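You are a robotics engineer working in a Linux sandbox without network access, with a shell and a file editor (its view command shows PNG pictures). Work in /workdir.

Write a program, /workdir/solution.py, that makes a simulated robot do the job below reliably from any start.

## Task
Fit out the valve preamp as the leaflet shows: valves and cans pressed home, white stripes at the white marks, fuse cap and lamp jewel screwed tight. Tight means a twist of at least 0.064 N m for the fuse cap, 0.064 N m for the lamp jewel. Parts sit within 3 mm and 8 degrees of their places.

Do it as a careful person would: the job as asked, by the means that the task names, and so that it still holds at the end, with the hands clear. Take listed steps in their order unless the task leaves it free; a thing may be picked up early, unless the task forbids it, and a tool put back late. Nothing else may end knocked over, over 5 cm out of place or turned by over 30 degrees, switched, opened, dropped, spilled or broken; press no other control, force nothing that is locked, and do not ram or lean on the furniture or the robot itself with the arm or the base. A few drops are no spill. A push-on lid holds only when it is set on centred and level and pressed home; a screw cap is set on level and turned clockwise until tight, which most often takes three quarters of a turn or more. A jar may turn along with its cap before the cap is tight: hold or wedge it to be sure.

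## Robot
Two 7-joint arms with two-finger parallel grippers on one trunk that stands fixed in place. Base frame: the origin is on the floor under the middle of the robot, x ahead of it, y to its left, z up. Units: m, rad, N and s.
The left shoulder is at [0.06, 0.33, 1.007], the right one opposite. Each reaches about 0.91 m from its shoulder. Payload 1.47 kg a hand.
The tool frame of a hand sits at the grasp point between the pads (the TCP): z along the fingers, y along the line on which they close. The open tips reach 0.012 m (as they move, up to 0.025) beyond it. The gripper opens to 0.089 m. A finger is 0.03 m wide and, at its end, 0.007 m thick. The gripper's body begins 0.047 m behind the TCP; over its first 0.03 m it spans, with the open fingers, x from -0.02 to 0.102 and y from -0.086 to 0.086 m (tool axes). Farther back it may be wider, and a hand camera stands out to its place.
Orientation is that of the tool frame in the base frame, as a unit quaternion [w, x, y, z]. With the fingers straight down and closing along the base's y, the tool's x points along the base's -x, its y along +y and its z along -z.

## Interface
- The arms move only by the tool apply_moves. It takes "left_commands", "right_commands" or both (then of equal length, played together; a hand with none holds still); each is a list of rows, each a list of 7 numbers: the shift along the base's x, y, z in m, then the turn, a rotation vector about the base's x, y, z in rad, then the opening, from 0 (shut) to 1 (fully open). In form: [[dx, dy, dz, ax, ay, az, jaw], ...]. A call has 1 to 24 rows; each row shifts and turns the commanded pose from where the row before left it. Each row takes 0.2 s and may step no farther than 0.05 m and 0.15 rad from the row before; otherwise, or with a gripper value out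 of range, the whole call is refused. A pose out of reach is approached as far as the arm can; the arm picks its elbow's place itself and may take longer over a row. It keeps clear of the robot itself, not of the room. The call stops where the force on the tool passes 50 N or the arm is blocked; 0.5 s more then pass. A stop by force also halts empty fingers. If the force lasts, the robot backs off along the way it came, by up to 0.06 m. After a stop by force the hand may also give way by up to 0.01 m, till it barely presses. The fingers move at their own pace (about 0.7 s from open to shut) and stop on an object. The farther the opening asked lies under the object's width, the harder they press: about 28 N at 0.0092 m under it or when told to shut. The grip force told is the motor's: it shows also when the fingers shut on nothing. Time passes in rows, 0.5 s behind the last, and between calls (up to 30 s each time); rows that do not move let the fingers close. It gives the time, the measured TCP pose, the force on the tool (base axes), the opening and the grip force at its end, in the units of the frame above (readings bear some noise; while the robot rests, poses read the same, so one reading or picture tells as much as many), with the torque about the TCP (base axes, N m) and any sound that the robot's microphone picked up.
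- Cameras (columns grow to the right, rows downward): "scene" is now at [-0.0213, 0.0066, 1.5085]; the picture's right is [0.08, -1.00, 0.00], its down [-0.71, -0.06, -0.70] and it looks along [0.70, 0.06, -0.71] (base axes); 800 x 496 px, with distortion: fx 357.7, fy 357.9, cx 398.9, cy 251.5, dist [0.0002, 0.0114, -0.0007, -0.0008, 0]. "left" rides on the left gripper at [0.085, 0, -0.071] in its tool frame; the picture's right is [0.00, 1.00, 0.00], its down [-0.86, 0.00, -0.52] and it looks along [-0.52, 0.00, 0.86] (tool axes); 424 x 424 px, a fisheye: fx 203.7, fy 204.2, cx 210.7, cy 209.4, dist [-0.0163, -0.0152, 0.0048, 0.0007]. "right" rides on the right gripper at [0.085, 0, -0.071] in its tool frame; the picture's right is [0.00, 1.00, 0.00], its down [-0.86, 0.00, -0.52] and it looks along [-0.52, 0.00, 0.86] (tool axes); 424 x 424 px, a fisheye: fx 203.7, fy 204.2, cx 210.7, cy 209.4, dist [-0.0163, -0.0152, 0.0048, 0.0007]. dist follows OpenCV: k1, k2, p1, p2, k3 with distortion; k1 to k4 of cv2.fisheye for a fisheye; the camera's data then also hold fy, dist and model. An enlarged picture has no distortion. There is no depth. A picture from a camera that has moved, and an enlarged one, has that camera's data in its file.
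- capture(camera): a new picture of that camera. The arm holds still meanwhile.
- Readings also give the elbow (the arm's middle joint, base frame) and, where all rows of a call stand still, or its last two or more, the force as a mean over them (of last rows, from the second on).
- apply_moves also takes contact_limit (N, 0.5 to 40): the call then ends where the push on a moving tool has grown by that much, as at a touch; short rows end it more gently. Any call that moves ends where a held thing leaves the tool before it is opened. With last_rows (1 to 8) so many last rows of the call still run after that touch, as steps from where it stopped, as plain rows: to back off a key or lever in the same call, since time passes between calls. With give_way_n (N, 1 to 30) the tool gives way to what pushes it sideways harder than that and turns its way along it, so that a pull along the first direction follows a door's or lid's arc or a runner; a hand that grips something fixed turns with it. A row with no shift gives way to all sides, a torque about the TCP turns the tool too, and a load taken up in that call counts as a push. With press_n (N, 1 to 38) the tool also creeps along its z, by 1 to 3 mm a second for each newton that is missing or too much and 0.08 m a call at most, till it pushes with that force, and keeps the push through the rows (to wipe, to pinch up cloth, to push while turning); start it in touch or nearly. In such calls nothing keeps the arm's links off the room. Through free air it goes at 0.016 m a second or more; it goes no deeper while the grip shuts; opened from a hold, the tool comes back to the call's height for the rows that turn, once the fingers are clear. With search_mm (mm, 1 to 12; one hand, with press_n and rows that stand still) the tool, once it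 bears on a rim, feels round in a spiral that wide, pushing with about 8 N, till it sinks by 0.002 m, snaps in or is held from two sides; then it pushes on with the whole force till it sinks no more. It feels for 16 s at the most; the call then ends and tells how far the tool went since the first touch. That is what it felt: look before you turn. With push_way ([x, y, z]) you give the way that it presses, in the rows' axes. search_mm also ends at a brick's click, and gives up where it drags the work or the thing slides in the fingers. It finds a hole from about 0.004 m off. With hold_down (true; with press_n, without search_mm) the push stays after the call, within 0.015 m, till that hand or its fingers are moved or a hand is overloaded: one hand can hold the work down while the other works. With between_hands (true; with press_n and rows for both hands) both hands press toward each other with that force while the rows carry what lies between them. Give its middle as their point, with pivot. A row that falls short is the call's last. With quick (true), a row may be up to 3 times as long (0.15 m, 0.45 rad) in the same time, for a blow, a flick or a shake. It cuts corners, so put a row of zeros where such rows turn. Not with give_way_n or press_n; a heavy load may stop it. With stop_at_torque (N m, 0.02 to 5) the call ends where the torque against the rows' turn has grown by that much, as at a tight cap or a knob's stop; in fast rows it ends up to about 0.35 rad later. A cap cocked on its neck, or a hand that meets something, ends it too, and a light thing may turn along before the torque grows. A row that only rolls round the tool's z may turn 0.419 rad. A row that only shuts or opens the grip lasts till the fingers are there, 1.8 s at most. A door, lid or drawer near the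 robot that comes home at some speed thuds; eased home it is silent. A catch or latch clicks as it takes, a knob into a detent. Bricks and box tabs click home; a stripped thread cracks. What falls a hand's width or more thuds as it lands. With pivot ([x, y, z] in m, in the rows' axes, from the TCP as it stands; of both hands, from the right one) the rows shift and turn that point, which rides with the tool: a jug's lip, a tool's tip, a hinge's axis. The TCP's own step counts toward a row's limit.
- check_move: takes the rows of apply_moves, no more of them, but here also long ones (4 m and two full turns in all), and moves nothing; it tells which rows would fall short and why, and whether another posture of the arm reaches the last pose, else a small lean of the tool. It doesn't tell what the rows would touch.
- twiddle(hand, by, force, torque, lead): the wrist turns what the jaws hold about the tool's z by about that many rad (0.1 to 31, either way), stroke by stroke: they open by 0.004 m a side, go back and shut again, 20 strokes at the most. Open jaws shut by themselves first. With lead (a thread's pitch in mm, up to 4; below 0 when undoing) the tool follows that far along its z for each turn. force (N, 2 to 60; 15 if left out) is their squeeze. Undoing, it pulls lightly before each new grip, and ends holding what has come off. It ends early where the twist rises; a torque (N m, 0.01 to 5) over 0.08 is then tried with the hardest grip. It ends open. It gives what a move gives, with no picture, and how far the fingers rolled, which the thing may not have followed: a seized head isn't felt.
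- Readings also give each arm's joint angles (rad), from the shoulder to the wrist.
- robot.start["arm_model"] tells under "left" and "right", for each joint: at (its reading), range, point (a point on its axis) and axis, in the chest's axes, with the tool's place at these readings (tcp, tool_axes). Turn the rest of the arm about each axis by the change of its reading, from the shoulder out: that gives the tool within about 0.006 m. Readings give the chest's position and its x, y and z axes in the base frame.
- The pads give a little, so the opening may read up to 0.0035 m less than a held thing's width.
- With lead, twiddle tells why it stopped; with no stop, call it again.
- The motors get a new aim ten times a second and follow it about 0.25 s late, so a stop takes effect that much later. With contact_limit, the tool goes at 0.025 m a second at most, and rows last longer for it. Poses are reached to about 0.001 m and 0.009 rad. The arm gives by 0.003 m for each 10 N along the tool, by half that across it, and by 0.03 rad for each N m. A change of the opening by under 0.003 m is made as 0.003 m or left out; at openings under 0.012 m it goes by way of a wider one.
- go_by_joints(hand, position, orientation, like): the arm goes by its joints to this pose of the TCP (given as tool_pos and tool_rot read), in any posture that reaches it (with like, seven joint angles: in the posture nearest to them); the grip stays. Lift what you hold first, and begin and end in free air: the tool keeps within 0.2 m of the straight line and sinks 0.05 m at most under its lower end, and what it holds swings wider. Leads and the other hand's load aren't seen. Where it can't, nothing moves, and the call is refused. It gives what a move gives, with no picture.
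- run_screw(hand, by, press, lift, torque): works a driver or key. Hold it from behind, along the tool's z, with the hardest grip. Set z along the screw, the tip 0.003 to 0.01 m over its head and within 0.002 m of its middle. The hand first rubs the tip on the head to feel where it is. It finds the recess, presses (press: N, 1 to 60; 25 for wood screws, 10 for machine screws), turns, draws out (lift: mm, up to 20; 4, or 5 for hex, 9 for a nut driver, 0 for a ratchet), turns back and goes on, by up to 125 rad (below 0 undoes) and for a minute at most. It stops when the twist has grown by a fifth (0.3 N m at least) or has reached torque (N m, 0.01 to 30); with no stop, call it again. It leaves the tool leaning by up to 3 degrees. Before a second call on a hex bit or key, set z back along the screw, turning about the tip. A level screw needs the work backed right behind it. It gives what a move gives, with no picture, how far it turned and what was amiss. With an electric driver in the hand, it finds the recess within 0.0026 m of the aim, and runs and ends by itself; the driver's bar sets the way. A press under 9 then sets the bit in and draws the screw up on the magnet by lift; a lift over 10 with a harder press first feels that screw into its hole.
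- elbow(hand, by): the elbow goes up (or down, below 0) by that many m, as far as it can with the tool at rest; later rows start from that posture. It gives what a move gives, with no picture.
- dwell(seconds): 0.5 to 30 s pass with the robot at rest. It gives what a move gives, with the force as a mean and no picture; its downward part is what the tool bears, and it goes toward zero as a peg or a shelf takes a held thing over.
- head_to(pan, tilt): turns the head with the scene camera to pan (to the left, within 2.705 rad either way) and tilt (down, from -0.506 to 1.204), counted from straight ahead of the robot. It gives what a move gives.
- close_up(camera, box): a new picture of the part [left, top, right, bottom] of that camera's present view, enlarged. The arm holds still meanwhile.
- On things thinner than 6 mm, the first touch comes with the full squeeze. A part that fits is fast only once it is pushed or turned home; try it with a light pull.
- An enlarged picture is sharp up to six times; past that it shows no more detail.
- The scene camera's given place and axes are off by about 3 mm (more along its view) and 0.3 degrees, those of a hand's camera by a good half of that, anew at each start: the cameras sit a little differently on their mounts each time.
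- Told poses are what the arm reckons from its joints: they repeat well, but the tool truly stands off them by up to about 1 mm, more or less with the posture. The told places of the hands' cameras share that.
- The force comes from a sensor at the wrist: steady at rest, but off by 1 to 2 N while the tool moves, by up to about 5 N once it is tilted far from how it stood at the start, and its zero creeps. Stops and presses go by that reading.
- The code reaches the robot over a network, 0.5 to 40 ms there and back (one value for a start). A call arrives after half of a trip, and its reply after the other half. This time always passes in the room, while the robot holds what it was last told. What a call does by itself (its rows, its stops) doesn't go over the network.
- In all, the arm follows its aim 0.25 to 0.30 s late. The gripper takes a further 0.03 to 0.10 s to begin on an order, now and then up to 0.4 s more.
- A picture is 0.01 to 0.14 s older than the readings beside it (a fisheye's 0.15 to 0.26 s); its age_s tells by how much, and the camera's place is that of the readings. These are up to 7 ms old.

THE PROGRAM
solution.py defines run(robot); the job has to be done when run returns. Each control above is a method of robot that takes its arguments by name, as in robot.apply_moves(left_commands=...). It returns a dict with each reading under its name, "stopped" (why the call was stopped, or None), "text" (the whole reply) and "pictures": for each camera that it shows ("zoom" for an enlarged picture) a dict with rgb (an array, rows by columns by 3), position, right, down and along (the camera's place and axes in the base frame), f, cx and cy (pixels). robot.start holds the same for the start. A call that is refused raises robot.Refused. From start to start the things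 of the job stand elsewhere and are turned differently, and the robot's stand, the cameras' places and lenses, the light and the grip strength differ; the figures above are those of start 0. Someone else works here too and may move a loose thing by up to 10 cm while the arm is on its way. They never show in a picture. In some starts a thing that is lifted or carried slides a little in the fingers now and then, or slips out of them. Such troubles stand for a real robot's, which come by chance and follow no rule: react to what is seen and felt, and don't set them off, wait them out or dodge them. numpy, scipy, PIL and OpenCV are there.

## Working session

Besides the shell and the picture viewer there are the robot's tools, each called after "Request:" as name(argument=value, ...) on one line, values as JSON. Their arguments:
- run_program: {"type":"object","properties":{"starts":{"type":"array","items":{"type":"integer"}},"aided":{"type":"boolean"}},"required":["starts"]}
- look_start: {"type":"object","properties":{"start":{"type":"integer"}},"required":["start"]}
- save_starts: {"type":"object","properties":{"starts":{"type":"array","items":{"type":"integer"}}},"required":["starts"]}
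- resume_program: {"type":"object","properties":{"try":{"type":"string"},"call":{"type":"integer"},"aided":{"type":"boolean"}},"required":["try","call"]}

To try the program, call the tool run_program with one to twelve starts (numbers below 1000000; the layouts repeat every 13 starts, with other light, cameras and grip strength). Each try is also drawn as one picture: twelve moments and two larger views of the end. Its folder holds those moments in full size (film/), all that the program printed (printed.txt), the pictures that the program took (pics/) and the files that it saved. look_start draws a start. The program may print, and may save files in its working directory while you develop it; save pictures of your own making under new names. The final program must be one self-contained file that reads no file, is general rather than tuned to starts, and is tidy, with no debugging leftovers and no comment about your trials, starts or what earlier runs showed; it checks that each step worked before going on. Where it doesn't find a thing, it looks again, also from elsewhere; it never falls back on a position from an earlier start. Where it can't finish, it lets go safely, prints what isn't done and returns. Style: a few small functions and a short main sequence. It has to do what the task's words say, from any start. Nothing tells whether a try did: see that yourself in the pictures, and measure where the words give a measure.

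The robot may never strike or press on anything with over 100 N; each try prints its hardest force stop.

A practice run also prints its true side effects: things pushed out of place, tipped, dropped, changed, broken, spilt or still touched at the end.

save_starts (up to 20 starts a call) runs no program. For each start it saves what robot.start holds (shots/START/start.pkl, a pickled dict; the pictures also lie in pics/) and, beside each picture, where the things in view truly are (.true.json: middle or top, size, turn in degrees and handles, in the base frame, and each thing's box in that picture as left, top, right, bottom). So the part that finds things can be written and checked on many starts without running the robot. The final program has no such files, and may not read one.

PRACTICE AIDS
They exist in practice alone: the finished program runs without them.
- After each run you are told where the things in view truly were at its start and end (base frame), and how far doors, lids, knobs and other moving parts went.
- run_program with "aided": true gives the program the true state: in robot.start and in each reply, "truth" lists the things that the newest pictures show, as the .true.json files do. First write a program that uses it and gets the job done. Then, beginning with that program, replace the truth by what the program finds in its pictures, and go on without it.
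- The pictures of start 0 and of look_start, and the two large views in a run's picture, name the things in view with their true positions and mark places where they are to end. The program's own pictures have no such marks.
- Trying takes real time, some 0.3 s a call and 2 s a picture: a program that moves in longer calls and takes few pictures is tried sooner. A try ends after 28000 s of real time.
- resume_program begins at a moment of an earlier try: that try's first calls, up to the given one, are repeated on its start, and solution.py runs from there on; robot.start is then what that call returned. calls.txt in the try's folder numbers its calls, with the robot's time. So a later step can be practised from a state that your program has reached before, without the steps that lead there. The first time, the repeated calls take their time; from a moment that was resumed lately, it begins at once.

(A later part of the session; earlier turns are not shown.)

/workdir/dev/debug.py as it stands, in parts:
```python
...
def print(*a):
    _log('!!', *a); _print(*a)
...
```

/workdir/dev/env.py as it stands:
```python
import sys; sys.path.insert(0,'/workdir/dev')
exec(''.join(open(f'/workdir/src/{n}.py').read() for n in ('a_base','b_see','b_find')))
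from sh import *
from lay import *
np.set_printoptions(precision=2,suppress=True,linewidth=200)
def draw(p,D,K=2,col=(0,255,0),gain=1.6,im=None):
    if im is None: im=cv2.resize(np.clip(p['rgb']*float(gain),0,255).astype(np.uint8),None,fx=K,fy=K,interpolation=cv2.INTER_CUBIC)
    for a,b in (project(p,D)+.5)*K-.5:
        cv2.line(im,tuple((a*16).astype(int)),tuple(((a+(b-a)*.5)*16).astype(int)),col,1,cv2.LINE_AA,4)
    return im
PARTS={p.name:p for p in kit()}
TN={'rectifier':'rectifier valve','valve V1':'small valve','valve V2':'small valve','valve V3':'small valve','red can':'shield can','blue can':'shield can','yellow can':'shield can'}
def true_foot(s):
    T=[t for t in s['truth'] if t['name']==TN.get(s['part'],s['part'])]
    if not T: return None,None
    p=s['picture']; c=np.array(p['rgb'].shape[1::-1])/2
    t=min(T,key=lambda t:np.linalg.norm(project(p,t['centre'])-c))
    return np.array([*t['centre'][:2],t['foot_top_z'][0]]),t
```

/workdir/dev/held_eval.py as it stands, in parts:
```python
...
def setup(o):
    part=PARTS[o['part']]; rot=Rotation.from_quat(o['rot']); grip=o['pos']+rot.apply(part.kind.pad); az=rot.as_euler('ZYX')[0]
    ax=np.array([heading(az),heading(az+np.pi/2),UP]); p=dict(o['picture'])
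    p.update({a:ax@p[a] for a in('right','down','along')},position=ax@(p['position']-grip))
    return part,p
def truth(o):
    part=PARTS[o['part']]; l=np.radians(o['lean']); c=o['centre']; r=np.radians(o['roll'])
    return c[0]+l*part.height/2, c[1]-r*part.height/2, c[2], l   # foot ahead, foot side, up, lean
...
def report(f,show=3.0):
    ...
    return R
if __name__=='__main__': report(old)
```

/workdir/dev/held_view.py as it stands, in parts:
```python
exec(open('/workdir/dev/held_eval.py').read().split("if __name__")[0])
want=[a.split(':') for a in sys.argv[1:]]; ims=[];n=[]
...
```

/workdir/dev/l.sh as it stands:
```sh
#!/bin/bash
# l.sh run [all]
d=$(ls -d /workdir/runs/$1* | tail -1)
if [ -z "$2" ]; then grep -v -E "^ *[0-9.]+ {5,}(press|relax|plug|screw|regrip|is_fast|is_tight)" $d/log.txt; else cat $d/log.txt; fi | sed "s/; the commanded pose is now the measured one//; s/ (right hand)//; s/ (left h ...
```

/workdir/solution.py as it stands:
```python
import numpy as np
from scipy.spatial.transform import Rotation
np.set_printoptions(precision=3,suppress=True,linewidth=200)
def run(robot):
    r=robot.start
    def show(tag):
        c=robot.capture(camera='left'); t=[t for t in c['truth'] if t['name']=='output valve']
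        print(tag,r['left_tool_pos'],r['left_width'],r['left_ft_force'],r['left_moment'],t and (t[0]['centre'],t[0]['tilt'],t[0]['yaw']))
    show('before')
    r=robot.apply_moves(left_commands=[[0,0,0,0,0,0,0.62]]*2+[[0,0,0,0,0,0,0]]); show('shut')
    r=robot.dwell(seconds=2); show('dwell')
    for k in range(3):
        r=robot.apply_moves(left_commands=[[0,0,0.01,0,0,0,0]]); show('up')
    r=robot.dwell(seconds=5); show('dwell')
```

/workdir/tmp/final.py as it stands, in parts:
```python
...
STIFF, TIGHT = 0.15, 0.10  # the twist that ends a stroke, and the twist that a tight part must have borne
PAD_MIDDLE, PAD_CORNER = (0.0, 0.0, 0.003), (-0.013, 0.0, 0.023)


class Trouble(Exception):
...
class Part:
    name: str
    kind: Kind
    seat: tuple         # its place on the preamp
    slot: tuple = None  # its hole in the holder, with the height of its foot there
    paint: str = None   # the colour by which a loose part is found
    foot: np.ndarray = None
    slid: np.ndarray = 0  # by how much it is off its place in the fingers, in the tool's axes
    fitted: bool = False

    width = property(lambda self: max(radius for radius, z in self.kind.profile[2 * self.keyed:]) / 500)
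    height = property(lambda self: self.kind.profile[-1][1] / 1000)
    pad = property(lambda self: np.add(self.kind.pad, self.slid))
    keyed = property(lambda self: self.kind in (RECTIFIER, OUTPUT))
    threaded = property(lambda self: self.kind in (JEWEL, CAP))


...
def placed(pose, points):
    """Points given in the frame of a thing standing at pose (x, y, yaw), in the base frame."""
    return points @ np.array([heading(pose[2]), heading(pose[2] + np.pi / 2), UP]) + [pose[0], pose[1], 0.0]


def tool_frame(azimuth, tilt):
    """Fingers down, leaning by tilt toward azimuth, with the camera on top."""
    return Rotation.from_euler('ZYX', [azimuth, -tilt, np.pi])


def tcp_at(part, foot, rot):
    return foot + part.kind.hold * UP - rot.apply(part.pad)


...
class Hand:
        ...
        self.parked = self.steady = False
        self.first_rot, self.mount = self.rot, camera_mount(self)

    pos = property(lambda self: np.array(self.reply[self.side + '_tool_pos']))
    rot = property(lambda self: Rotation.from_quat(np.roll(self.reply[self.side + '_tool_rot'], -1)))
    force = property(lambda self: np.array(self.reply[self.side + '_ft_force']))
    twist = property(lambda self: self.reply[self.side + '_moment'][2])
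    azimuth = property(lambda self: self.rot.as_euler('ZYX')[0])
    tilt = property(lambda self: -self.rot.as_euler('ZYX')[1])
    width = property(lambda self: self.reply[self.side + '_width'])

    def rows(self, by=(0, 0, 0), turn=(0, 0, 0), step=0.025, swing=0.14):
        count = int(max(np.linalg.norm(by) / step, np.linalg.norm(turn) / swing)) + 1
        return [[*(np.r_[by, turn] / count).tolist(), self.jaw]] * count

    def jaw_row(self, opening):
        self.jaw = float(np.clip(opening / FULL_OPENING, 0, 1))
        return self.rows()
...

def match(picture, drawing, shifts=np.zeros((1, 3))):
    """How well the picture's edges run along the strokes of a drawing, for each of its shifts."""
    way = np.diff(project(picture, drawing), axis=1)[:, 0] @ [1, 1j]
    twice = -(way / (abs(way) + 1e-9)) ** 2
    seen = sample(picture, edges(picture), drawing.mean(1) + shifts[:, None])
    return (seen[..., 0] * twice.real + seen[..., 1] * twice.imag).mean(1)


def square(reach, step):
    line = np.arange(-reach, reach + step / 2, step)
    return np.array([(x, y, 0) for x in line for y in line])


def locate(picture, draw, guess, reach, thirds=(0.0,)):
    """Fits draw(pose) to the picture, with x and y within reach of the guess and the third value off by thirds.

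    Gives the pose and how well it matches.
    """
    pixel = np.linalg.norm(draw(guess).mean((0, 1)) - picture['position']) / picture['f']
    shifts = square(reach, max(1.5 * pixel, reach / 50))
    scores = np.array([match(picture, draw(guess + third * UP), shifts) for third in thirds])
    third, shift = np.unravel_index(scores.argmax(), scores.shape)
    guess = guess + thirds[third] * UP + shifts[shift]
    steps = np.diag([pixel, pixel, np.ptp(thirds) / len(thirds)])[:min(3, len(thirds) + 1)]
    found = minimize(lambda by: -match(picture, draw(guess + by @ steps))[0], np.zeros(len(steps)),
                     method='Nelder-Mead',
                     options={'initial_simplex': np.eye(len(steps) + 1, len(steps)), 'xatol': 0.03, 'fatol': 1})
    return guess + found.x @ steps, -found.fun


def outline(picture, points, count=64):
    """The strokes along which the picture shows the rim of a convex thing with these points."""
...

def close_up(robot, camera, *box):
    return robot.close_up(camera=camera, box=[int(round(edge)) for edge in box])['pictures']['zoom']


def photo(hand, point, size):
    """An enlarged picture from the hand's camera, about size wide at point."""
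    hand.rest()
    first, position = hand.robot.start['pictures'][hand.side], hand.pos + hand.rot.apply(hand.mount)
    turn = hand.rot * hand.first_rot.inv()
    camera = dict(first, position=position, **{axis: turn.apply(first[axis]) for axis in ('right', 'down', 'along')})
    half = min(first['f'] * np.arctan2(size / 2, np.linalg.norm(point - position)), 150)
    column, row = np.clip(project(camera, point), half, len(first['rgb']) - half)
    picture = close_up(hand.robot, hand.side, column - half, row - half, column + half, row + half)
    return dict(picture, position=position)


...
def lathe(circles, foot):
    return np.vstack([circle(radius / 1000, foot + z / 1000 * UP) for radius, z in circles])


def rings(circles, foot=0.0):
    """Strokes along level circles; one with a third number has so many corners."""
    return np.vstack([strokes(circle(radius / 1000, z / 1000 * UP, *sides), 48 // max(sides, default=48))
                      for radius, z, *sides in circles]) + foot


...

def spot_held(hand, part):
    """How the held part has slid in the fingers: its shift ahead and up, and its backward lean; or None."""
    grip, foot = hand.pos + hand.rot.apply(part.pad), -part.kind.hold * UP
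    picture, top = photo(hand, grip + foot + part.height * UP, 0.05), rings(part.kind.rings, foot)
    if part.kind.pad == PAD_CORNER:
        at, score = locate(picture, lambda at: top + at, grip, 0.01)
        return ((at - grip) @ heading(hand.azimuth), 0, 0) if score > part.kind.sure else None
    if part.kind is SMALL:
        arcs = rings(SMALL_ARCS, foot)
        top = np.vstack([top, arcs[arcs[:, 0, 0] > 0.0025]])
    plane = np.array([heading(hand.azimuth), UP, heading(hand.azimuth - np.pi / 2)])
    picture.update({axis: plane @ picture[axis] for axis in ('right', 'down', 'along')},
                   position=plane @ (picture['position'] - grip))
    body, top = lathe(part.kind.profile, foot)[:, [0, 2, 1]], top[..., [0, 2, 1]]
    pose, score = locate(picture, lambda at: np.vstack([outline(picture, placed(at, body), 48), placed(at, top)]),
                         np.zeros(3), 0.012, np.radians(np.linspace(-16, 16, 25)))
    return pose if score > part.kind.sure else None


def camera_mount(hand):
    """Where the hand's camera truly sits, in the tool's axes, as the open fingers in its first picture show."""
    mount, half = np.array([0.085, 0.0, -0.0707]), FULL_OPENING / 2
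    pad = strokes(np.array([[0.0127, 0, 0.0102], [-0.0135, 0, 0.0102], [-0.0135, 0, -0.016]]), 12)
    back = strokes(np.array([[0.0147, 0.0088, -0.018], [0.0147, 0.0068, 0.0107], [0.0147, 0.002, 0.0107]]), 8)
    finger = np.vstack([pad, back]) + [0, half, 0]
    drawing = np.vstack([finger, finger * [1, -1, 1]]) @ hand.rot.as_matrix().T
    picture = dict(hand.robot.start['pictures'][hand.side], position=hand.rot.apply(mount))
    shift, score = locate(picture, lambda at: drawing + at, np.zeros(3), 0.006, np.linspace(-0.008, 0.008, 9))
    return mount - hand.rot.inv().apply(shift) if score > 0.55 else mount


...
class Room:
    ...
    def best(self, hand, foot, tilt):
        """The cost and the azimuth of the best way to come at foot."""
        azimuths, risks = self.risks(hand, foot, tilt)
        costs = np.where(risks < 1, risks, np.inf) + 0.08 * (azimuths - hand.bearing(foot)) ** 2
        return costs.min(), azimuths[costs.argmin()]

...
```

View /workdir/tmp/m.png

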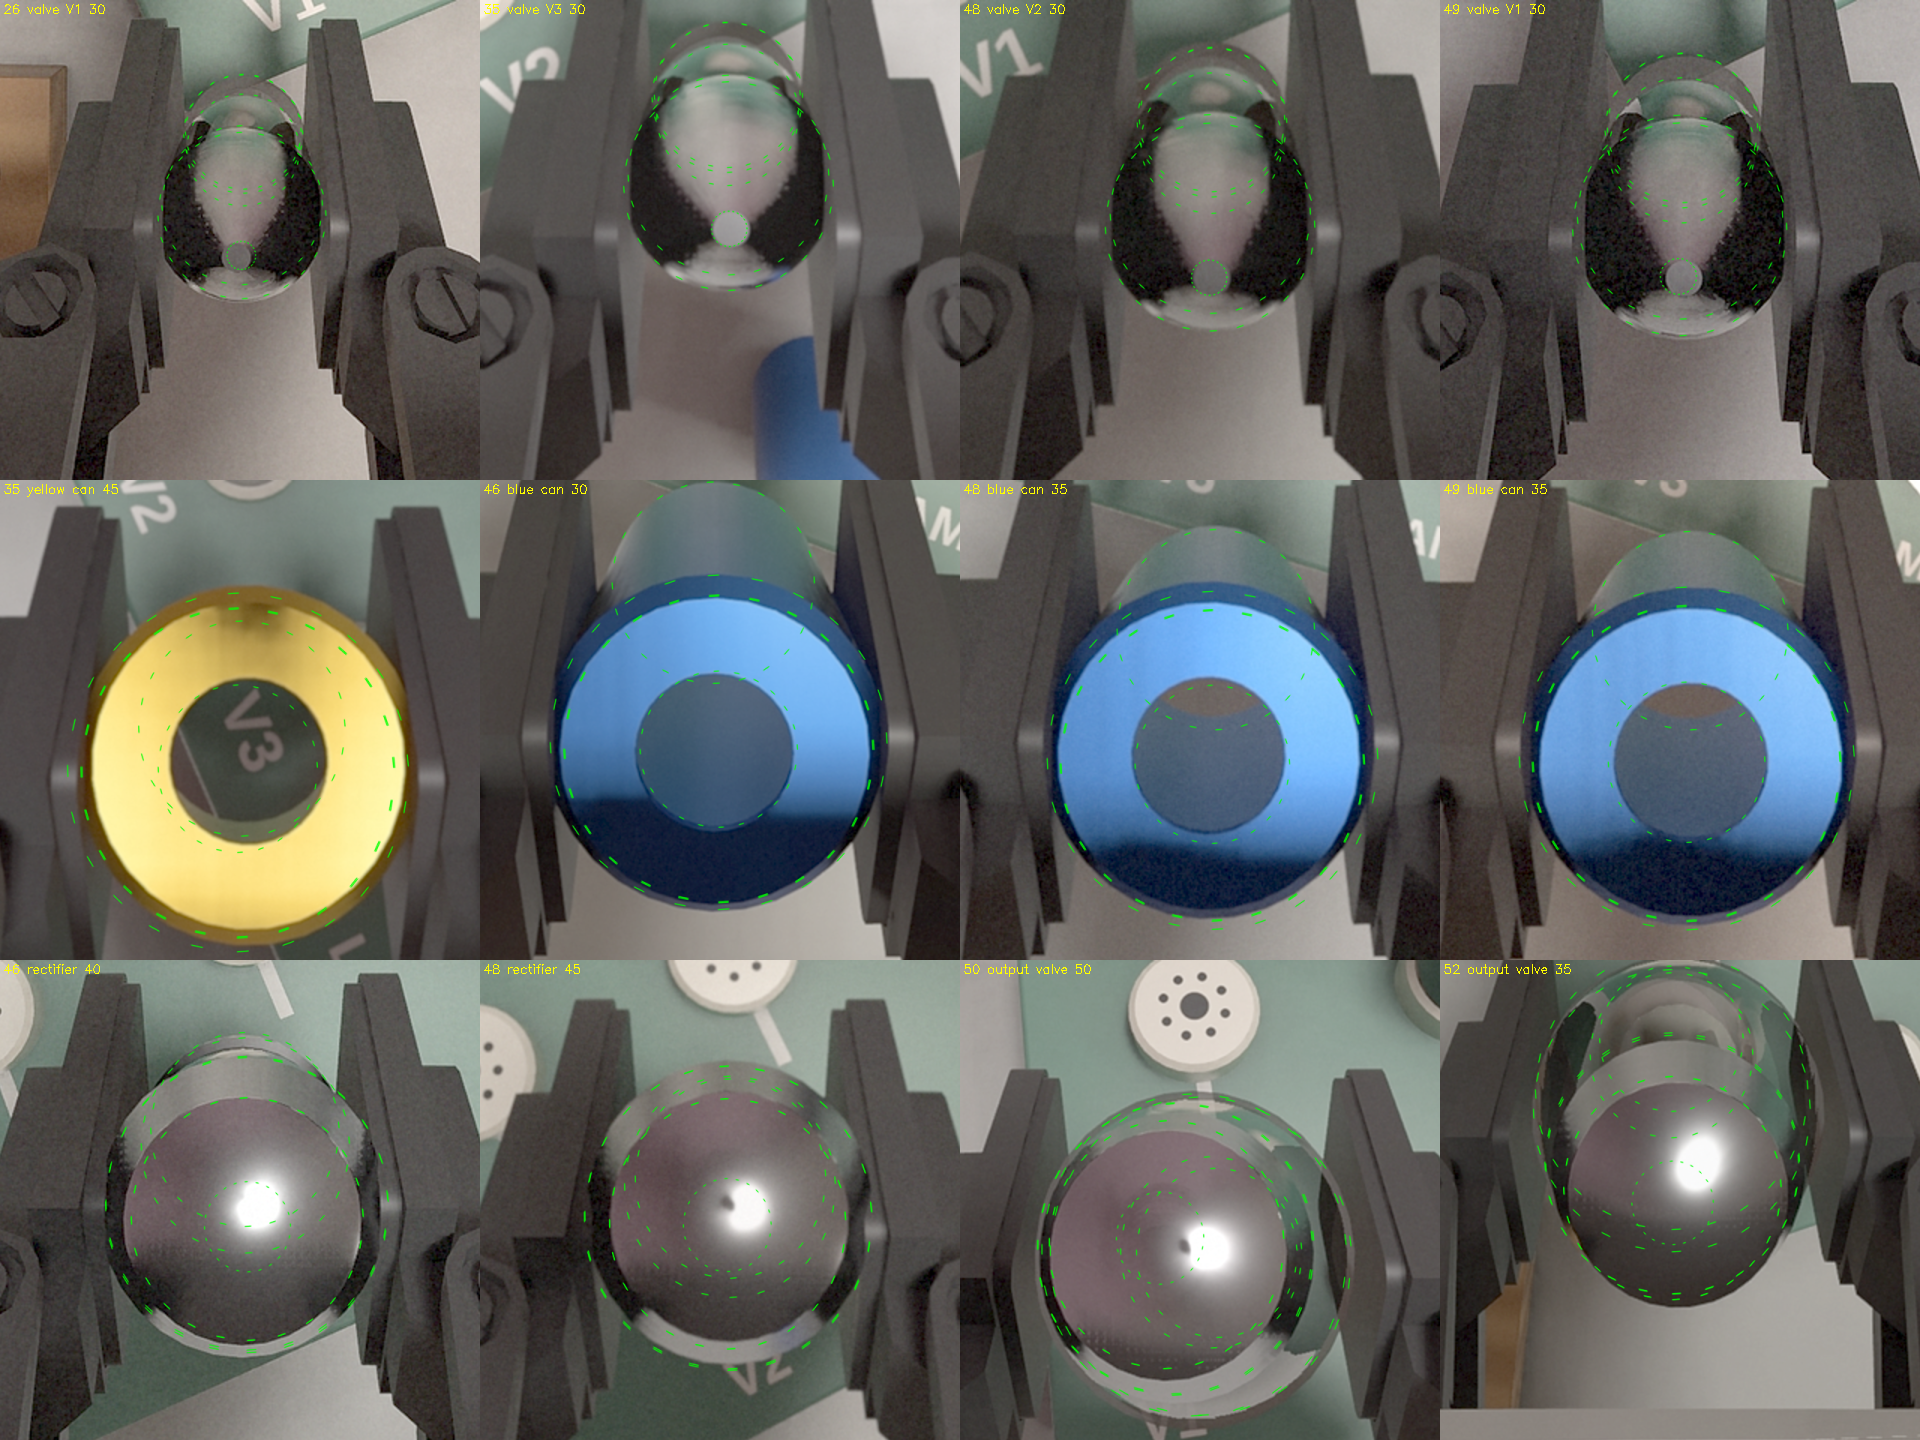

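```bash
cd /workdir; cat > dev/held2.py <<'E'
exec(open('/workdir/dev/held_eval.py').read().split("if __name__")[0])
def arcs(c,lim=0.25):
    if not c: return np.zeros((0,2,3))
    D=rings(c); m=D.mean(1); return D[m[:,0]/np.hypot(m[:,0],m[:,1])>lim]
def near(c,lim=0.25):
    D=rings(c); m=D.mean(1); return D[-m[:,0]/np.hypot(m[:,0],m[:,1])>lim]
TOP={CAN:rings(((13.5,64),(6.9,64),(15,62.5))),RECTIFIER:rings(RECTIFIER.rings),OUTPUT:rings(OUTPUT.rings),
     SMALL:np.vstack([rings(((1.6,58),))[::2],arcs(((10.6,43),)),near(((10.7,46.5),),-0.3)])}
LOW={CAN:arcs(((15,0),(15,0))),RECTIFIER:arcs(((16,33),(16.5,14))),OUTPUT:rings(((22.1,61.5),)),SMALL:arcs(((10.6,9),(9.3,18.5))*2)}
K=float(os.environ.get('K',0.03)) if (os:=__import__('os')) else 0
def new(o):
    part,p=setup(o); k=part.kind; foot=-k.hold*UP; top=TOP[k]+foot; D=np.vstack([TOP[k],LOW[k]])+foot
    at,sc=locate(p,lambda at:top+at,np.zeros(3),0.012,np.linspace(-0.008,0.008,9))
    h=top[...,2].mean(); sway=k is OUTPUT
    def pose(v):  # top shift, lean about the top
        R=Rotation.from_rotvec([-v[1]/h*sway,-v[3],0]); return R,v[:3]+h*UP-R.apply(h*UP)
    def cost(v):
        R,t=pose(v); return -match(p,D@R.as_matrix().T+t)[0]+K*((v[3]/0.1)**2+(t[0]/.01)**2+(t[2]/.01)**2)
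    v=min((np.r_[at,l] for l in np.radians(np.arange(-12,12.1,.5))),key=cost)
    S=np.diag([.0002,.0002,.0003,.01])
    f=minimize(lambda b:cost(v+b@S),np.zeros(4),method='Nelder-Mead',options={'initial_simplex':np.eye(5,4),'xatol':0.03,'fatol':1}); v=v+f.x@S
    R,t=pose(v); ft=R.apply(foot)+t
    return ft[0],ft[1],t[2],v[3],-f.fun,sc
if __name__=='__main__': report(new)
E
python3 dev/held2.py
```

```text
== new 48s
rect  0 n=13 mean [-0.2 -0.1 -0.3 -0.1] rms [1.5 0.6 0.9 1.1] max [2.6 1.2 1.8 2.1] score [0.35 0.37 0.41]
rect  1 n=13 mean [-0.7 -0.  -0.6 -0.3] rms [2.  0.5 0.9 1.4] max [4.7 1.  2.5 2.6] score [0.33 0.37 0.42]
outp  0 n=16 mean [-1.6  0.1  0.1 -0.8] rms [2.1 1.  0.5 1.1] max [3.4 1.8 1.  1.7] score [0.43 0.47 0.5 ]
outp  1 n=10 mean [0.4 0.5 0.5 0.4] rms [2.2 0.8 2.4 1.6] max [6.  1.5 7.6 4.4] score [0.38 0.4  0.47]
small 0 n=38 mean [-0.1 -0.1  0.5 -0.1] rms [0.6 0.5 1.1 0.5] max [1.5 1.4 2.8 2.4] score [0.39 0.41 0.45]
small 1 n=26 mean [-0.1 -0.  -1.   0.1] rms [2.7 0.5 2.  3.2] max [ 9.5  1.3  5.7 11.2] score [0.19 0.29 0.42]
can   0 n=39 mean [ 1.2 -0.   0.6  0.9] rms [2.2 0.6 0.9 1.9] max [6.2 1.6 2.2 5. ] score [0.59 0.61 0.64]
can   1 n=17 mean [ 2.5 -0.   0.2  2.2] rms [3.8 0.5 0.8 3.5] max [8.  0.8 1.3 7.6] score [0.55 0.56 0.6 ]
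   024_start23 valve V3 40 true [-1.2 -0.  -2.1 -6.7] err [ 4.1 -0.2  2.   5.2] [0.31 0.33]
   024_start26 rectifier 35 true [ 6.3 -0.2 -6.   3.3] err [-4.7  0.2 -0.2 -2.6] [0.52 0.51]
   024_start26 output valve 30 true [ 1.   0.3 -0.2  0. ] err [-2.7 -1.3  0.5 -1.1] [0.49 0.58]
   024_start29 valve V2 30 true [-2.   0.  -0.8  6.1] err [-5.5 -0.1 -3.6 -6.3] [0.31 0.36]
   025_start35 yellow can 45 true [-0.4  0.3 -0.1  0. ] err [ 5.2 -0.9  0.9  4.2] [0.62 0.74]
   025_start36 output valve 45 true [-2.5  0.2 -3.3 -4. ] err [6.  0.  7.6 4.4] [0.38 0.45]
   025_start36 red can 50 true [-0.1  0.2 -1.1 -5. ] err [ 6.5 -0.3 -0.9  5.8] [0.6  0.69]
   025_start36 blue can 40 true [-0.7 -0.2 -4.1 -3.9] err [ 3.9 -0.  -0.2  3. ] [0.61 0.71]
   025_start37 yellow can 45 true [-0.2  1.  -0.4  0. ] err [ 3.3 -1.1  2.2  2.8] [0.64 0.75]
   025_start38 red can 45 true [-7.8 -0.3 -2.6 -6.8] err [8.  0.1 1.1 7.6] [0.55 0.65]
   025_start38 blue can 40 true [-7.   0.2 -3.1 -5.5] err [ 4.5 -0.4  1.2  4.3] [0.63 0.72]
   025_start39 valve V1 30 true [ -7.3  -0.8  -2.3 -11. ] err [ 9.5  0.4 -5.7 11.2] [0.19 0.37]
   025_start39 blue can 40 true [-8.3  0.4  0.2 -5.8] err [ 3.6 -0.4 -0.5  3.3] [0.67 0.73]
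   025_start41 valve V2 30 true [ 4.3  0.5 -1.6  6.9] err [-4.8 -0.2 -1.2 -6.6] [0.26 0.37]
   025_start41 valve V1 30 true [ 4.4  0.3 -1.7  5.7] err [-5.1 -0.2 -1.7 -5.6] [0.27 0.3 ]
   025_start41 red can 45 true [-5.6  0.5 -6.1 -4.5] err [ 6.4 -0.6  1.3  5.5] [0.64 0.74]
   025_start41 yellow can 45 true [-6.6 -0.3  0.9 -3.5] err [ 3.1 -0.   0.6  3. ] [0.62 0.75]
   025_start42 blue can 35 true [-7.7  0.7 -2.8 -5.5] err [ 4.9 -0.8  1.2  4.6] [0.58 0.69]
   027_start43 output valve 45 true [ 1.   0.2 -0.4  0. ] err [-3.4  0.1 -0.8 -1.5] [0.58 0.58]
   027_start45 red can 45 true [-1.1 -0.  -1.   0. ] err [ 3.1 -0.1  0.7  2.5] [0.63 0.71]
   027_start48 output valve 35 true [-0.3 -0.8  0.6  0. ] err [-2.4  1.8 -0.  -1.5] [0.46 0.56]
   027_start48 yellow can 45 true [-1.3 -1.  -0.3  0. ] err [4.9 0.4 0.5 3.7] [0.64 0.75]
   027_start51 yellow can 45 true [ 0.  -0.2 -1.4  0. ] err [6.2 0.1 1.1 5. ] [0.61 0.75]
   027_start52 output valve 35 true [-0.   0.9 -0.6  0. ] err [-3.4 -1.4  0.7 -1.7] [0.5  0.57]
   027_start52 yellow can 45 true [ 0.4 -0.3 -0.8  0. ] err [5.  0.2 1.7 4.4] [0.62 0.74]
```

```bash
cd /workdir; bash dev/l.sh 023_start12 | awk '/== blue/{p=1} /== fuse/{p=0} p' | grep -E "==|held|!!" | cut -c1-150; cat > dev/held3.py <<'E'
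import os
exec(open('/workdir/dev/held2.py').read().split("K=float")[0])
K=float(os.environ.get('K',0.03)); MODE=os.environ.get('M','hull')
def new(o):
    part,p=setup(o); k=part.kind; foot=-k.hold*UP; top=TOP[k]+foot
    at,sc=locate(p,lambda at:top+at,np.zeros(3),0.012,np.linspace(-0.008,0.008,9))
    h=top[...,2].mean(); sway=k is OUTPUT
    body=lathe(k.profile,foot); D=np.vstack([TOP[k],LOW[k]])+foot
    def pose(v):  # ahead, up, lean, side of the top
        R=Rotation.from_rotvec([-v[3]/h*sway,-v[2],0]); return R.as_matrix().T,np.array([v[0],v[3]*(not sway),v[1]])
    def draw(v):
        R,t=pose(v)
        return np.vstack([outline(p,body@R+t,48),top@R+t]) if MODE=='hull' and k is not SMALL else D@R+t
    prior=lambda v:K*((v[...,2]/0.1)**2+(v[...,0]/.01)**2+(v[...,1]/.01)**2)
    sh=square(0.009,0.0003); best=(9,None)
    for l in np.radians(np.arange(-12,12.1,1)):
        c=-match(p,draw([0,0,l,at[1]]),sh[:,[0,2,1]])+prior(sh+l*UP)
        if c.min()<best[0]: best=c.min(),np.r_[sh[c.argmin(),:2],l,at[1]]
    v=best[1]; S=np.diag([.0002,.0003,.01,.0002])
    f=minimize(lambda b:-match(p,draw(v+b@S))[0]+prior(v+b@S),np.zeros(4),method='Nelder-Mead',options={'initial_simplex':np.eye(5,4),'xatol':0.03,'fatol':1}); v=v+f.x@S
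    R,t=pose(v); ft=foot@R+t
    return ft[0],ft[1],t[2],v[2],-f.fun,sc,*(at*1000)
if __name__=='__main__':
    R=report(new); pickle.dump(R,open('tmp/R.pkl','wb'))
    for k,n in KN.items():
        i=[j for j,o in enumerate(DS) if PARTS[o['part']].kind is k and o['lean']==0 and o['roll']==0]
        print(n,'null top mean',R[i,6:].mean(0),'max',abs(R[i,6:]).max(0),'top score',np.percentile(R[i,5],[0,10,50]))
    for o,r in zip(DS,R):
        if (o['lean'] or o['roll']) and np.hypot(*r[6:8])<1.7 and abs(r[8])<3.5: print('miss',o['part'],np.array(truth(o))*[1000,1000,1000,57.3],r[6:])
E
python3 dev/held3.py
```

```text
 614.5 == blue can call 536
 639.1 held [-3.4 -0.2 0. ] score 0.55 w 0.0293 ('TRUE', array([-2.4, 0.1, 2. ]), 'tilt', 1, 'yaw-amp', -25)
 645.0 !! blue can: it has slid in the fingers
 648.1 == blue can call 562
 670.8 held [-7.6 -0. 0. ] score 0.60 w 0.0293 ('TRUE', array([-4.6, -0.1, -0.9]), 'tilt', 5, 'yaw-amp', -26)
 677.3 !! blue can: it has slid in the fingers
 680.2 == blue can call 588
 703.5 held [-0.5 0.3 0. ] score 0.72 w 0.0293 ('TRUE', array([-0.5, 0.6, 0.7]), 'tilt', 0, 'yaw-amp', -26)
== new 127s
rect  0 n=13 mean [-0.3 -0.1 -0.3 -0.1] rms [1.2 0.6 0.8 0.8] max [2.7 1.2 1.8 2. ] score [0.48 0.48 0.53]
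rect  1 n=13 mean [-0.2 -0.  -0.6  0.1] rms [1.6 0.5 0.9 1.1] max [3.6 1.  2.3 3.1] score [0.47 0.5  0.53]
outp  0 n=16 mean [-0.7  0.  -0.2 -0.3] rms [1.5 1.  0.5 0.8] max [3.1 1.8 1.  1.8] score [0.52 0.54 0.57]
outp  1 n=10 mean [ 0.1  0.6 -0.5  0.1] rms [0.9 0.8 0.8 0.7] max [1.8 1.5 1.8 1.4] score [0.47 0.48 0.51]
small 0 n=38 mean [-0.1 -0.1  0.3  0. ] rms [0.6 0.5 1.3 0.5] max [1.5 1.4 2.7 2.6] score [0.39 0.41 0.45]
small 1 n=26 mean [ 0.1 -0.   0.1  0.1] rms [0.7 0.5 1.2 0.6] max [1.6 1.3 2.6 1.6] score [0.29 0.35 0.45]
can   0 n=39 mean [ 0.4 -0.   0.5  0.2] rms [0.8 0.6 0.8 0.5] max [2.3 1.6 2.  1.8] score [0.6  0.62 0.69]
can   1 n=17 mean [ 1.4 -0.   0.2  1.2] rms [2.2 0.5 0.7 2. ] max [3.9 0.8 1.2 3.9] score [0.54 0.58 0.64]
   024_start23 rectifier 55 true [-4.  -0.1 -6.1 -4.1] err [ 3.6 -0.  -0.9  3.1] [ 0.52  0.51  0.92 -0.17 -7.12]
   024_start27 rectifier 45 true [ 4.9 -0.9 -2.9  6.2] err [-3.5  1.  -1.1 -1.7] [ 0.51  0.35 -4.63  0.23 -2.63]
   025_start38 red can 45 true [-7.8 -0.3 -2.6 -6.8] err [3.9 0.1 0.7 3.9] [ 0.64  0.65 -0.64 -0.17 -1.66]
   025_start39 blue can 40 true [-8.3  0.4  0.2 -5.8] err [ 3.1 -0.4 -0.6  2.8] [ 0.71  0.73 -1.84 -0.01  0.14]
   025_start40 yellow can 45 true [ 0.7 -0.3  0.2 -4.4] err [3.9 0.4 0.9 3.4] [0.62 0.66 5.74 0.14 0.96]
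   025_start41 red can 45 true [-5.6  0.5 -6.1 -4.5] err [ 3.1 -0.6  1.1  2.5] [ 0.7   0.74 -0.35 -0.05 -5.  ]
   027_start48 output valve 35 true [-0.3 -0.8  0.6  0. ] err [-3.1  1.8 -0.2 -1.8] [ 0.55  0.56 -0.2  -0.44  0.7 ]
rect null top mean [ 0.11 -0.19 -0.68] max [1.07 0.6  1.53] top score [0.5  0.51 0.56]
outp null top mean [-0.06  0.02 -0.24] max [0.76 0.57 1.42] top score [0.52 0.54 0.57]
small null top mean [ 0.18 -0.07  0.81] max [2.63 0.72 3.01] top score [0.41 0.43 0.47]
can null top mean [ 0.06 -0.1   0.41] max [1.54 0.57 1.73] top score [0.63 0.65 0.72]
miss red can [ 7.04 -0.44 -0.69  6.1 ] [ 0.88 -0.38 -2.24]
miss output valve [-11.64  -0.46   0.29  -5.8 ] [-0.76 -0.26 -0.19]
miss red can [-7.78 -0.25 -2.57 -6.8 ] [-0.64 -0.17 -1.66]
miss blue can [-7.03  0.16 -3.11 -5.5 ] [-1.23 -0.21 -1.74]
miss output valve [-0.9  -0.58 -2.79 -1.4 ] [ 0.85 -0.17 -2.97]
miss valve V2 [ 4.34  0.52 -1.6   6.9 ] [-0.83  0.4  -3.17]
miss valve V1 [ 4.45  0.28 -1.71  5.7 ] [-0.79  0.12 -3.48]
miss red can [-7.74  0.73 -1.68 -6.8 ] [ 1.03 -0.01  0.23]
```

```bash
cd /workdir; cp -r src tmp/src_027; python3 - <<'E'
import re
def sub(f,a,b,n=1):
    s=open(f).read(); assert s.count(a)>=1,(f,a); open(f,'w').write(s.replace(a,b) if n==0 else s.replace(a,b,n))
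A,B,F,C,J=['src/%s.py'%n for n in('a_base','b_see','b_find','c_plan','d_job')]
sub(A,"""    foot: np.ndarray = None
    slid: np.ndarray = 0  # by how much it is off its place in the fingers, in the tool's axes
    fitted: bool = False
""","""    foot: np.ndarray = None
    fitted: bool = False
    tilt: float = 0.0   # of the tool as it took the part
    slid: tuple = FIRM  # how it has shifted and turned in the fingers since, as the tool would hold it at azimuth 0
""")
sub(A,"""    pad = property(lambda self: np.add(self.kind.pad, self.slid))
""","""    pad = property(lambda self: self.kind.pad + tool_frame(0, self.tilt).inv().apply(self.slid[0]))
""")
sub(A,"""PAD_MIDDLE, PAD_CORNER = (0.0, 0.0, 0.003), (-0.013, 0.0, 0.023)
""","""PAD_MIDDLE, PAD_CORNER = (0.0, 0.0, 0.003), (-0.013, 0.0, 0.023)
FIRM = (np.zeros(3), Rotation.identity())  # no slide in the fingers
""")
sub(A,"""def tcp_at(part, foot, rot):""","""def upright(part, azimuth):
    \"\"\"The turn of the tool at which the held part stands upright.\"\"\"
    return Rotation.from_rotvec(azimuth * UP) * part.slid[1].inv() * tool_frame(0, part.tilt)


def tcp_at(part, foot, rot):""")
sub(A,"""    tilt = property(lambda self: -self.rot.as_euler('ZYX')[1])
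""","")
sub(B,'''def locate(picture, draw, guess, reach, thirds=(0.0,)):
    """Fits draw(pose) to the picture, with x and y within reach of the guess and the third value off by thirds.

    Gives the pose and how well it matches.
    """''','''def locate(picture, draw, guess, reach, thirds=(0.0,), doubt=(0, 0, 0)):
    """Fits draw(pose) to the picture, with x and y within reach of the guess and the third value off by thirds.

    Gives the pose and how well it matches, less the doubt in each value times its squared step from the guess.
    """
    def score(by, shifts=np.zeros((1, 3))):
        return match(picture, draw(guess + by), shifts) - (by + shifts) ** 2 @ doubt
''')
sub(B,'''    scores = np.array([match(picture, draw(guess + third * UP), shifts) for third in thirds])
    third, shift = np.unravel_index(scores.argmax(), scores.shape)
    guess = guess + thirds[third] * UP + shifts[shift]
    steps = np.diag([pixel, pixel, np.ptp(thirds) / len(thirds)])[:min(3, len(thirds) + 1)]
    found = minimize(lambda by: -match(picture, draw(guess + by @ steps))[0], np.zeros(len(steps)),
                     method='Nelder-Mead',
                     options={'initial_simplex': np.eye(len(steps) + 1, len(steps)), 'xatol': 0.03, 'fatol': 1})
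    return guess + found.x @ steps, -found.fun''','''    scores = np.array([score(third * UP, shifts) for third in thirds])
    third, shift = np.unravel_index(scores.argmax(), scores.shape)
    rough = thirds[third] * UP + shifts[shift]
    steps = np.diag([pixel, pixel, np.ptp(thirds) / len(thirds)])[:min(3, len(thirds) + 1)]
    found = minimize(lambda by: -score(rough + by @ steps)[0], np.zeros(len(steps)), method='Nelder-Mead',
                     options={'initial_simplex': np.eye(len(steps) + 1, len(steps)), 'xatol': 0.03, 'fatol': 1})
    return guess + rough + found.x @ steps, -found.fun''')
sub(B,"def match(picture, drawing, shifts=np.zeros((1, 3))):","def match(picture, drawing, shifts):")
sub(B,'''def close_up(''','''def reframed(picture, axes, origin=0.0):
    """The picture with its camera given in another frame, whose axes are the rows of axes."""
    return dict(picture, position=axes @ (picture['position'] - origin),
                **{axis: axes @ picture[axis] for axis in ('right', 'down', 'along')})


def close_up(''')
sub(B,'''    turn = hand.rot * hand.first_rot.inv()
    camera = dict(first, position=position, **{axis: turn.apply(first[axis]) for axis in ('right', 'down', 'along')})
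''','''    camera = dict(reframed(first, (hand.rot * hand.first_rot.inv()).as_matrix()), position=position)
''')
s=open(F).read(); a=s.index('def spot_held'); b=s.index('def camera_mount')
open(F,'w').write(s[:a]+'''def spot_held(hand, part):
    """How the held part has shifted and turned in the fingers since they took it, or None if it is not seen."""
    frame = hand.rot * tool_frame(0, part.tilt).inv()
    grip, foot = hand.pos + hand.rot.apply(part.kind.pad), -part.kind.hold * UP
    picture = photo(hand, grip + frame.apply(foot + part.height * UP), 0.05)
    return fit_held(reframed(picture, frame.as_matrix().T, grip), part.kind)


def fit_held(picture, kind):
    """Fits a part held at the origin: first its top, and then its lean in the plane of the pads."""
    foot = -kind.hold * UP
    body, top = lathe(kind.profile, foot), rings(kind.rings, foot)
    if kind is SMALL:
        arcs = rings(SMALL_ARCS, foot)
        top = np.vstack([top, arcs[arcs[:, 0, 0] > 0.0025]])
    ups = (0.0,) if kind.pad == PAD_CORNER else np.linspace(-0.008, 0.008, 9)
    shift, score = locate(picture, lambda at: top + at, np.zeros(3), 0.012, ups)
    if kind.pad == PAD_CORNER:
        return (shift * [1, 0, 0], FIRM[1]) if score > kind.sure else None
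    sway = Rotation.from_rotvec([-shift[1] / top[..., 2].mean() * (kind is OUTPUT), 0, 0])  # only its bulb can rock
    plane = Rotation.from_rotvec([-np.pi / 2, 0, 0])
    picture = reframed(picture, plane.as_matrix(), shift * [0, kind is not OUTPUT, 0])
    body, top = (points @ (plane * sway).as_matrix().T for points in (body, top))
    (ahead, up, lean), score = locate(
        picture, lambda at: np.vstack([outline(picture, placed(at, body), 48), placed(at, top)]),
        np.zeros(3), 0.01, np.radians(np.linspace(-12, 12, 25)), doubt=(300, 300, 3))
    return (np.array([ahead, 0, up]), Rotation.from_rotvec([0, -lean, 0]) * sway) if score > kind.sure else None


'''+s[b:])
E
cat > dev/held4.py <<'E'
exec(open('/workdir/dev/held_eval.py').read().split("if __name__")[0])
_loc=locate; SC=[]
def locate(*a,**k):
    r=_loc(*a,**k); SC.append(r[1]); return r
def src(o):
    part,p=setup(o); r=fit_held(p,part.kind)
    if r is None: return 0,0,0,0,SC[-1]
    ft=r[0]+r[1].apply(-part.kind.hold*UP); return ft[0],ft[1],r[0][2],-r[1].as_rotvec()[1],SC[-1]
if __name__=='__main__': R=report(src); pickle.dump(R,open('tmp/R.pkl','wb'))
E
python3 dev/held4.py
```

```text
== src 192s
rect  0 n=13 mean [-0.1  0.1 -0.3 -0. ] rms [1.  0.6 0.9 0.6] max [2.  1.5 1.9 1.1] score [0.48 0.49 0.53]
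rect  1 n=13 mean [-0.6 -0.  -0.6 -0.2] rms [1.4 0.4 1.  0.9] max [3.3 0.9 2.5 1.5] score [0.47 0.5  0.53]
outp  0 n=16 mean [-0.9  0.1 -0.2 -0.4] rms [1.7 0.9 0.6 0.9] max [3.4 1.8 1.2 1.8] score [0.52 0.54 0.57]
outp  1 n=10 mean [ 0.1  0.6 -0.5  0.2] rms [0.8 0.7 0.8 0.5] max [1.4 1.4 1.9 0.9] score [0.45 0.47 0.5 ]
small 0 n=38 mean [-0.2 -0.  -0.4  0.2] rms [0.6 0.6 1.3 0.6] max [1.5 1.8 3.3 2.4] score [0.38 0.41 0.45]
small 1 n=26 mean [-0.1 -0.  -0.2 -0.2] rms [1.1 0.5 1.8 2.1] max [4.3 1.  6.3 9.9] score [0.24 0.35 0.45]
can   0 n=39 mean [0.3 0.1 0.4 0.2] rms [0.8 0.6 0.8 0.5] max [2.4 1.5 1.9 1.6] score [0.62 0.65 0.71]
can   1 n=17 mean [1.3 0.  0.1 1.2] rms [2.1 0.4 0.7 2. ] max [3.7 0.7 1.1 3.6] score [0.56 0.6  0.68]
   024_start27 rectifier 45 true [ 4.9 -0.9 -2.9  6.2] err [-3.3  0.9 -1.1 -1.5] [0.51]
   025_start36 blue can 40 true [-0.7 -0.2 -4.1 -3.9] err [ 3.3  0.2 -0.3  2.4] [0.71]
   025_start38 red can 45 true [-7.8 -0.3 -2.6 -6.8] err [3.7 0.3 0.6 3.6] [0.67]
   025_start39 blue can 40 true [-8.3  0.4  0.2 -5.8] err [ 3.  -0.4 -0.6  2.7] [0.75]
   025_start41 valve V2 30 true [ 4.3  0.5 -1.6  6.9] err [-4.3 -0.5  4.7 -9.9] [0.24]
   025_start41 red can 45 true [-5.6  0.5 -6.1 -4.5] err [ 3.1 -0.5  1.   2.4] [0.73]
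   027_start48 output valve 35 true [-0.3 -0.8  0.6  0. ] err [-2.9  1.7 -0.3 -1.7] [0.54]
   027_start52 output valve 35 true [-0.   0.9 -0.6  0. ] err [-3.4 -1.4  0.3 -1.6] [0.57]
```

```bash
cd /workdir; grep -l search_mm dev/*.py runs/*/solution.py | head -20; grep -h search_mm dev/*.py | cut -c1-220; cat > dev/held5.py <<'E'
import os
exec(open('/workdir/dev/held4.py').read().split("if __name__")[0])
DS=[o for o in DS if PARTS[o['part']].kind is SMALL]; KN={SMALL:'small'}
if __name__=='__main__':
    SMALL_ARCS=((10.6,9),(9.3,18.5),(10.6,43),(10.6,9),(9.3,18.5)); report(src)
    SMALL_ARCS=((10.6,9),(9.3,18.5),(10.6,43))*2; report(src)
E
python3 dev/held5.py; for r in 025; do grep -h "go home\|its holder" runs/${r}*/log.txt | awk '{$1="";print}' | sort | uniq -c; done
```

```text
dev/e4.py
runs/008_start1/solution.py
    still(b,h,3,press_n=12,push_way=[0,0,-1],search_mm=4); brief(b,h,'search'); print(b.last['text'][-400:]); tr(b,h,'rectifier valve')
      8  !! fuse: it does not go into its holder
      1  !! valve V1: it does not go home
      2  !! valve V3: it does not go homeTraceback (most recent call last):
  File "/workdir/dev/held5.py", line 2, in <module>
    exec(open('/workdir/dev/held4.py').read().split("if __name__")[0])
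    ~~~~^^^^^^^^^^^^^^^^^^^^^^^^^^^^^^^^^^^^^^^^^^^^^^^^^^^^^^^^^^^^^^
  File "<string>", line 1
    exec(open('/workdir/dev/held_eval.py').read().split("
                                                        ^
SyntaxError: unterminated string literal (detected at line 1)
```

```bash
cd /workdir; sed -i "s/.split(\"if __name__\")\[0\])/.rsplit(\"if __name__\",1)[0])/" dev/held5.py; python3 dev/held5.py; cat runs/008_start1/printed.txt | cut -c1-420 | tail -20
```

```text
== src 84s
small 0 n=38 mean [-0.2 -0.  -0.3  0.2] rms [0.6 0.6 1.3 0.6] max [1.5 1.8 3.3 2.9] score [0.37 0.4  0.45]
small 1 n=26 mean [ 0.  -0.  -0.2  0.2] rms [0.7 0.5 1.1 1.6] max [1.4 1.  2.6 6.7] score [0.23 0.33 0.43]
   024_start23 valve V3 40 true [-1.2 -0.  -2.1 -6.7] err [1.2 0.  2.1 6.7] [0.23]
   025_start41 valve V2 30 true [ 4.3  0.5 -1.6  6.9] err [-0.5 -0.5 -0.7 -4. ] [0.27]
== src 83s
small 0 n=38 mean [-0.2 -0.  -0.3  0.1] rms [0.6 0.6 1.1 0.6] max [1.5 1.8 3.  2.5] score [0.39 0.41 0.46]
small 1 n=26 mean [ 0.  -0.  -0.2  0.2] rms [0.7 0.5 1.1 1.6] max [1.4 1.  2.5 6.7] score [0.22 0.34 0.44]
   024_start23 valve V3 40 true [-1.2 -0.  -2.1 -6.7] err [1.2 0.  2.1 6.7] [0.22]
press25 p [0.851, 0.0519, 0.8584] F [-10.9, 3.9, 23.5] M [0.1, 0.35, -0.03] w 0.0288 ['heard: snap']
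   TRUE [([0.855, 0.051, 0.841], -90.0, 5, [0.796, 0.886])]
press30 p [0.851, 0.0519, 0.8583] F [-16.2, 5.8, 29.8] M [0.13, 0.43, 0.01] w 0.0288 
   TRUE [([0.855, 0.051, 0.841], -90.0, 5, [0.796, 0.886])]
  stopped: stopped in row 10 (left hand): the arm was blocked; the commanded pose is now the measured one
press35 p [0.8512, 0.0519, 0.858] F [-4.8, 1.5, 3.0] M [-0.05, -0.02, -0.02] w 0.0288 ['stops so far: 1', 'stopped in row 10 (left hand): the arm was blocked; the commanded pose is now the measured one']
   TRUE [([0.855, 0.051, 0.841], -90.0, 5, [0.796, 0.886])]
after p [0.8513, 0.0519, 0.858] F [-4.4, 1.4, 2.7] M [-0.05, 0.0, -0.03] w 0.0288 ['stops so far: 1']
pull p [0.8513, 0.0519, 0.858] F [-3.5, 0.8, 1.4] M [-0.02, -0.05, 0.0] w 0.0288 ['stops so far: 1']
pull p [0.8513, 0.0519, 0.858] F [-2.8, 0.7, 0.7] M [-0.04, -0.07, -0.01] w 0.0288 ['stops so far: 1']
pull p [0.8513, 0.0519, 0.858] F [-2.2, 0.5, -0.7] M [-0.06, -0.09, -0.03] w 0.0288 ['stops so far: 1']
pull p [0.8513, 0.0519, 0.858] F [-2.1, 0.2, -2.2] M [-0.07, -0.12, -0.01] w 0.0288 ['stops so far: 1']
pull p [0.8514, 0.0519, 0.858] F [-2.6, 0.1, -5.2] M [-0.09, -0.11, -0.02] w 0.0288 ['stops so far: 1']
pull p [0.8515, 0.0519, 0.8581] F [-2.4, 0.0, -6.8] M [-0.07, -0.04, -0.03] w 0.0288 ['stops so far: 1']
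pull p [0.8515, 0.0519, 0.8581] F [-2.4, 0.0, -7.2] M [-0.08, -0.02, -0.04] w 0.0288 ['stops so far: 1']
pull p [0.8516, 0.0521, 0.8579] F [-2.6, -0.2, -9.4] M [-0.07, -0.02, -0.01] w 0.0288 ['stops so far: 1']
   TRUE [([0.855, 0.051, 0.841], -90.0, 6, [0.796, 0.886])]
open p [0.8517, 0.0521, 0.8583] F [0.0, 0.3, 0.1] M [-0.03, 0.0, -0.04] w 0.0505 ['stops so far: 1']
   TRUE [([0.855, 0.051, 0.841], -90.0, 5, [0.797, 0.886])]
   TRUE [([0.811, 0.031, 0.797], -91.0, 0, [0.74, 0.854])]
```

```bash
cd /workdir; bash dev/l.sh 027_start50 all | tail -16 | cut -c1-220; awk '$2>344' runs/027_start50/calls.txt | tr '\n' ';'
```

```text
 363.8 STOP fit/survey stopped: the arm was blocked (forearm on something outside [0.5606, 0.2921, 0.9776] [0.5, -0.3, -1.0] [0.05, -0.02, 0.03] 0.0564
 363.8 UNLIKE [ 0.2 -0.48 -0.05 2.35 -0.15 0.99 0.31] [0.834, -0.241, -0.71, 2.395, -0.787, 0.496, 0.92]
 363.8 !! Trouble: stopped: the arm was blocked (forearm on something outside)
 365.5 == output valve call 327
 366.7 STOP fit/survey stopped in row 2: the arm was blocked (forearm on somethin [0.5545, 0.2876, 0.974] [0.7, -0.3, -0.7] [0.04, 0.02, 0.03] 0.0564
 367.7 STOP fit/survey stopped: the arm was blocked (forearm on something outside [0.5489, 0.2872, 0.9781] [0.4, -0.2, -0.9] [0.06, -0.02, 0.02] 0.0564
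 367.7 UNLIKE [ 0.2 -0.49 -0.05 2.34 -0.15 1.03 0.31] [0.798, -0.258, -0.641, 2.396, -0.75, 0.565, 0.878]
 367.7 !! Trouble: stopped: the arm was blocked (forearm on something outside)
 369.5 == output valve call 331
 370.3 STOP fit/survey stopped in row 2: the arm was blocked (forearm on somethin [0.5409, 0.2819, 0.9735] [0.3, -0.4, -0.8] [0.06, -0.01, 0.03] 0.0564
 372.1 STOP fit/survey stopped: the arm was blocked; the commanded pose is now th [0.5349, 0.2847, 0.9773] [0.6, -0.3, -0.9] [0.07, 0.01, 0.04] 0.0564
 372.1 UNLIKE [ 0.2 -0.49 -0.04 2.34 -0.16 1.06 0.31] [0.641, -0.269, -0.463, 2.417, -0.684, 0.604, 0.822]
 372.1 !! Trouble: stopped: the arm was blocked
 376.6 STOP stopped in row 2: the arm was blocked (forearm on somethin [0.5099, 0.2759, 0.9764] [0.2, -0.3, -0.8] [0.06, -0.02, 0.04] 0.0564
 379.3 !! Not done: output valve, valve V3, valve V2, valve V1, red can, yellow can, blue can, fuse, lamp jewel, fuse cap
 379.3 END
310 345.2 s apply_moves;311 346.3 s apply_moves;312 348.2 s go_by_joints;313 350.1 s go_by_joints;314 350.1 s close_up;315 352.9 s apply_moves;316 354.5 s go_by_joints;317 355.7 s go_by_joints;318 356.8 s go_by_joints;319 357.9 s go_by_joints;320 358.6 s apply_moves;321 359.6 s dwell;322 359.7 s close_up;323 361.1 s apply_moves;324 362.7 s apply_moves;325 363.8 s go_by_joints;326 364.8 s dwell;327 365.5 s apply_moves;328 366.7 s apply_moves;329 367.7 s go_by_joints;330 368.7 s dwell;331 369.5 s apply_moves;332 370.3 s apply_moves;333 372.1 s go_by_joints;334 373.1 s dwell;335 373.9 s apply_moves;336 376.6 s apply_moves;337 378.0 s go_by_joints;338 379.3 s go_by_joints;
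```

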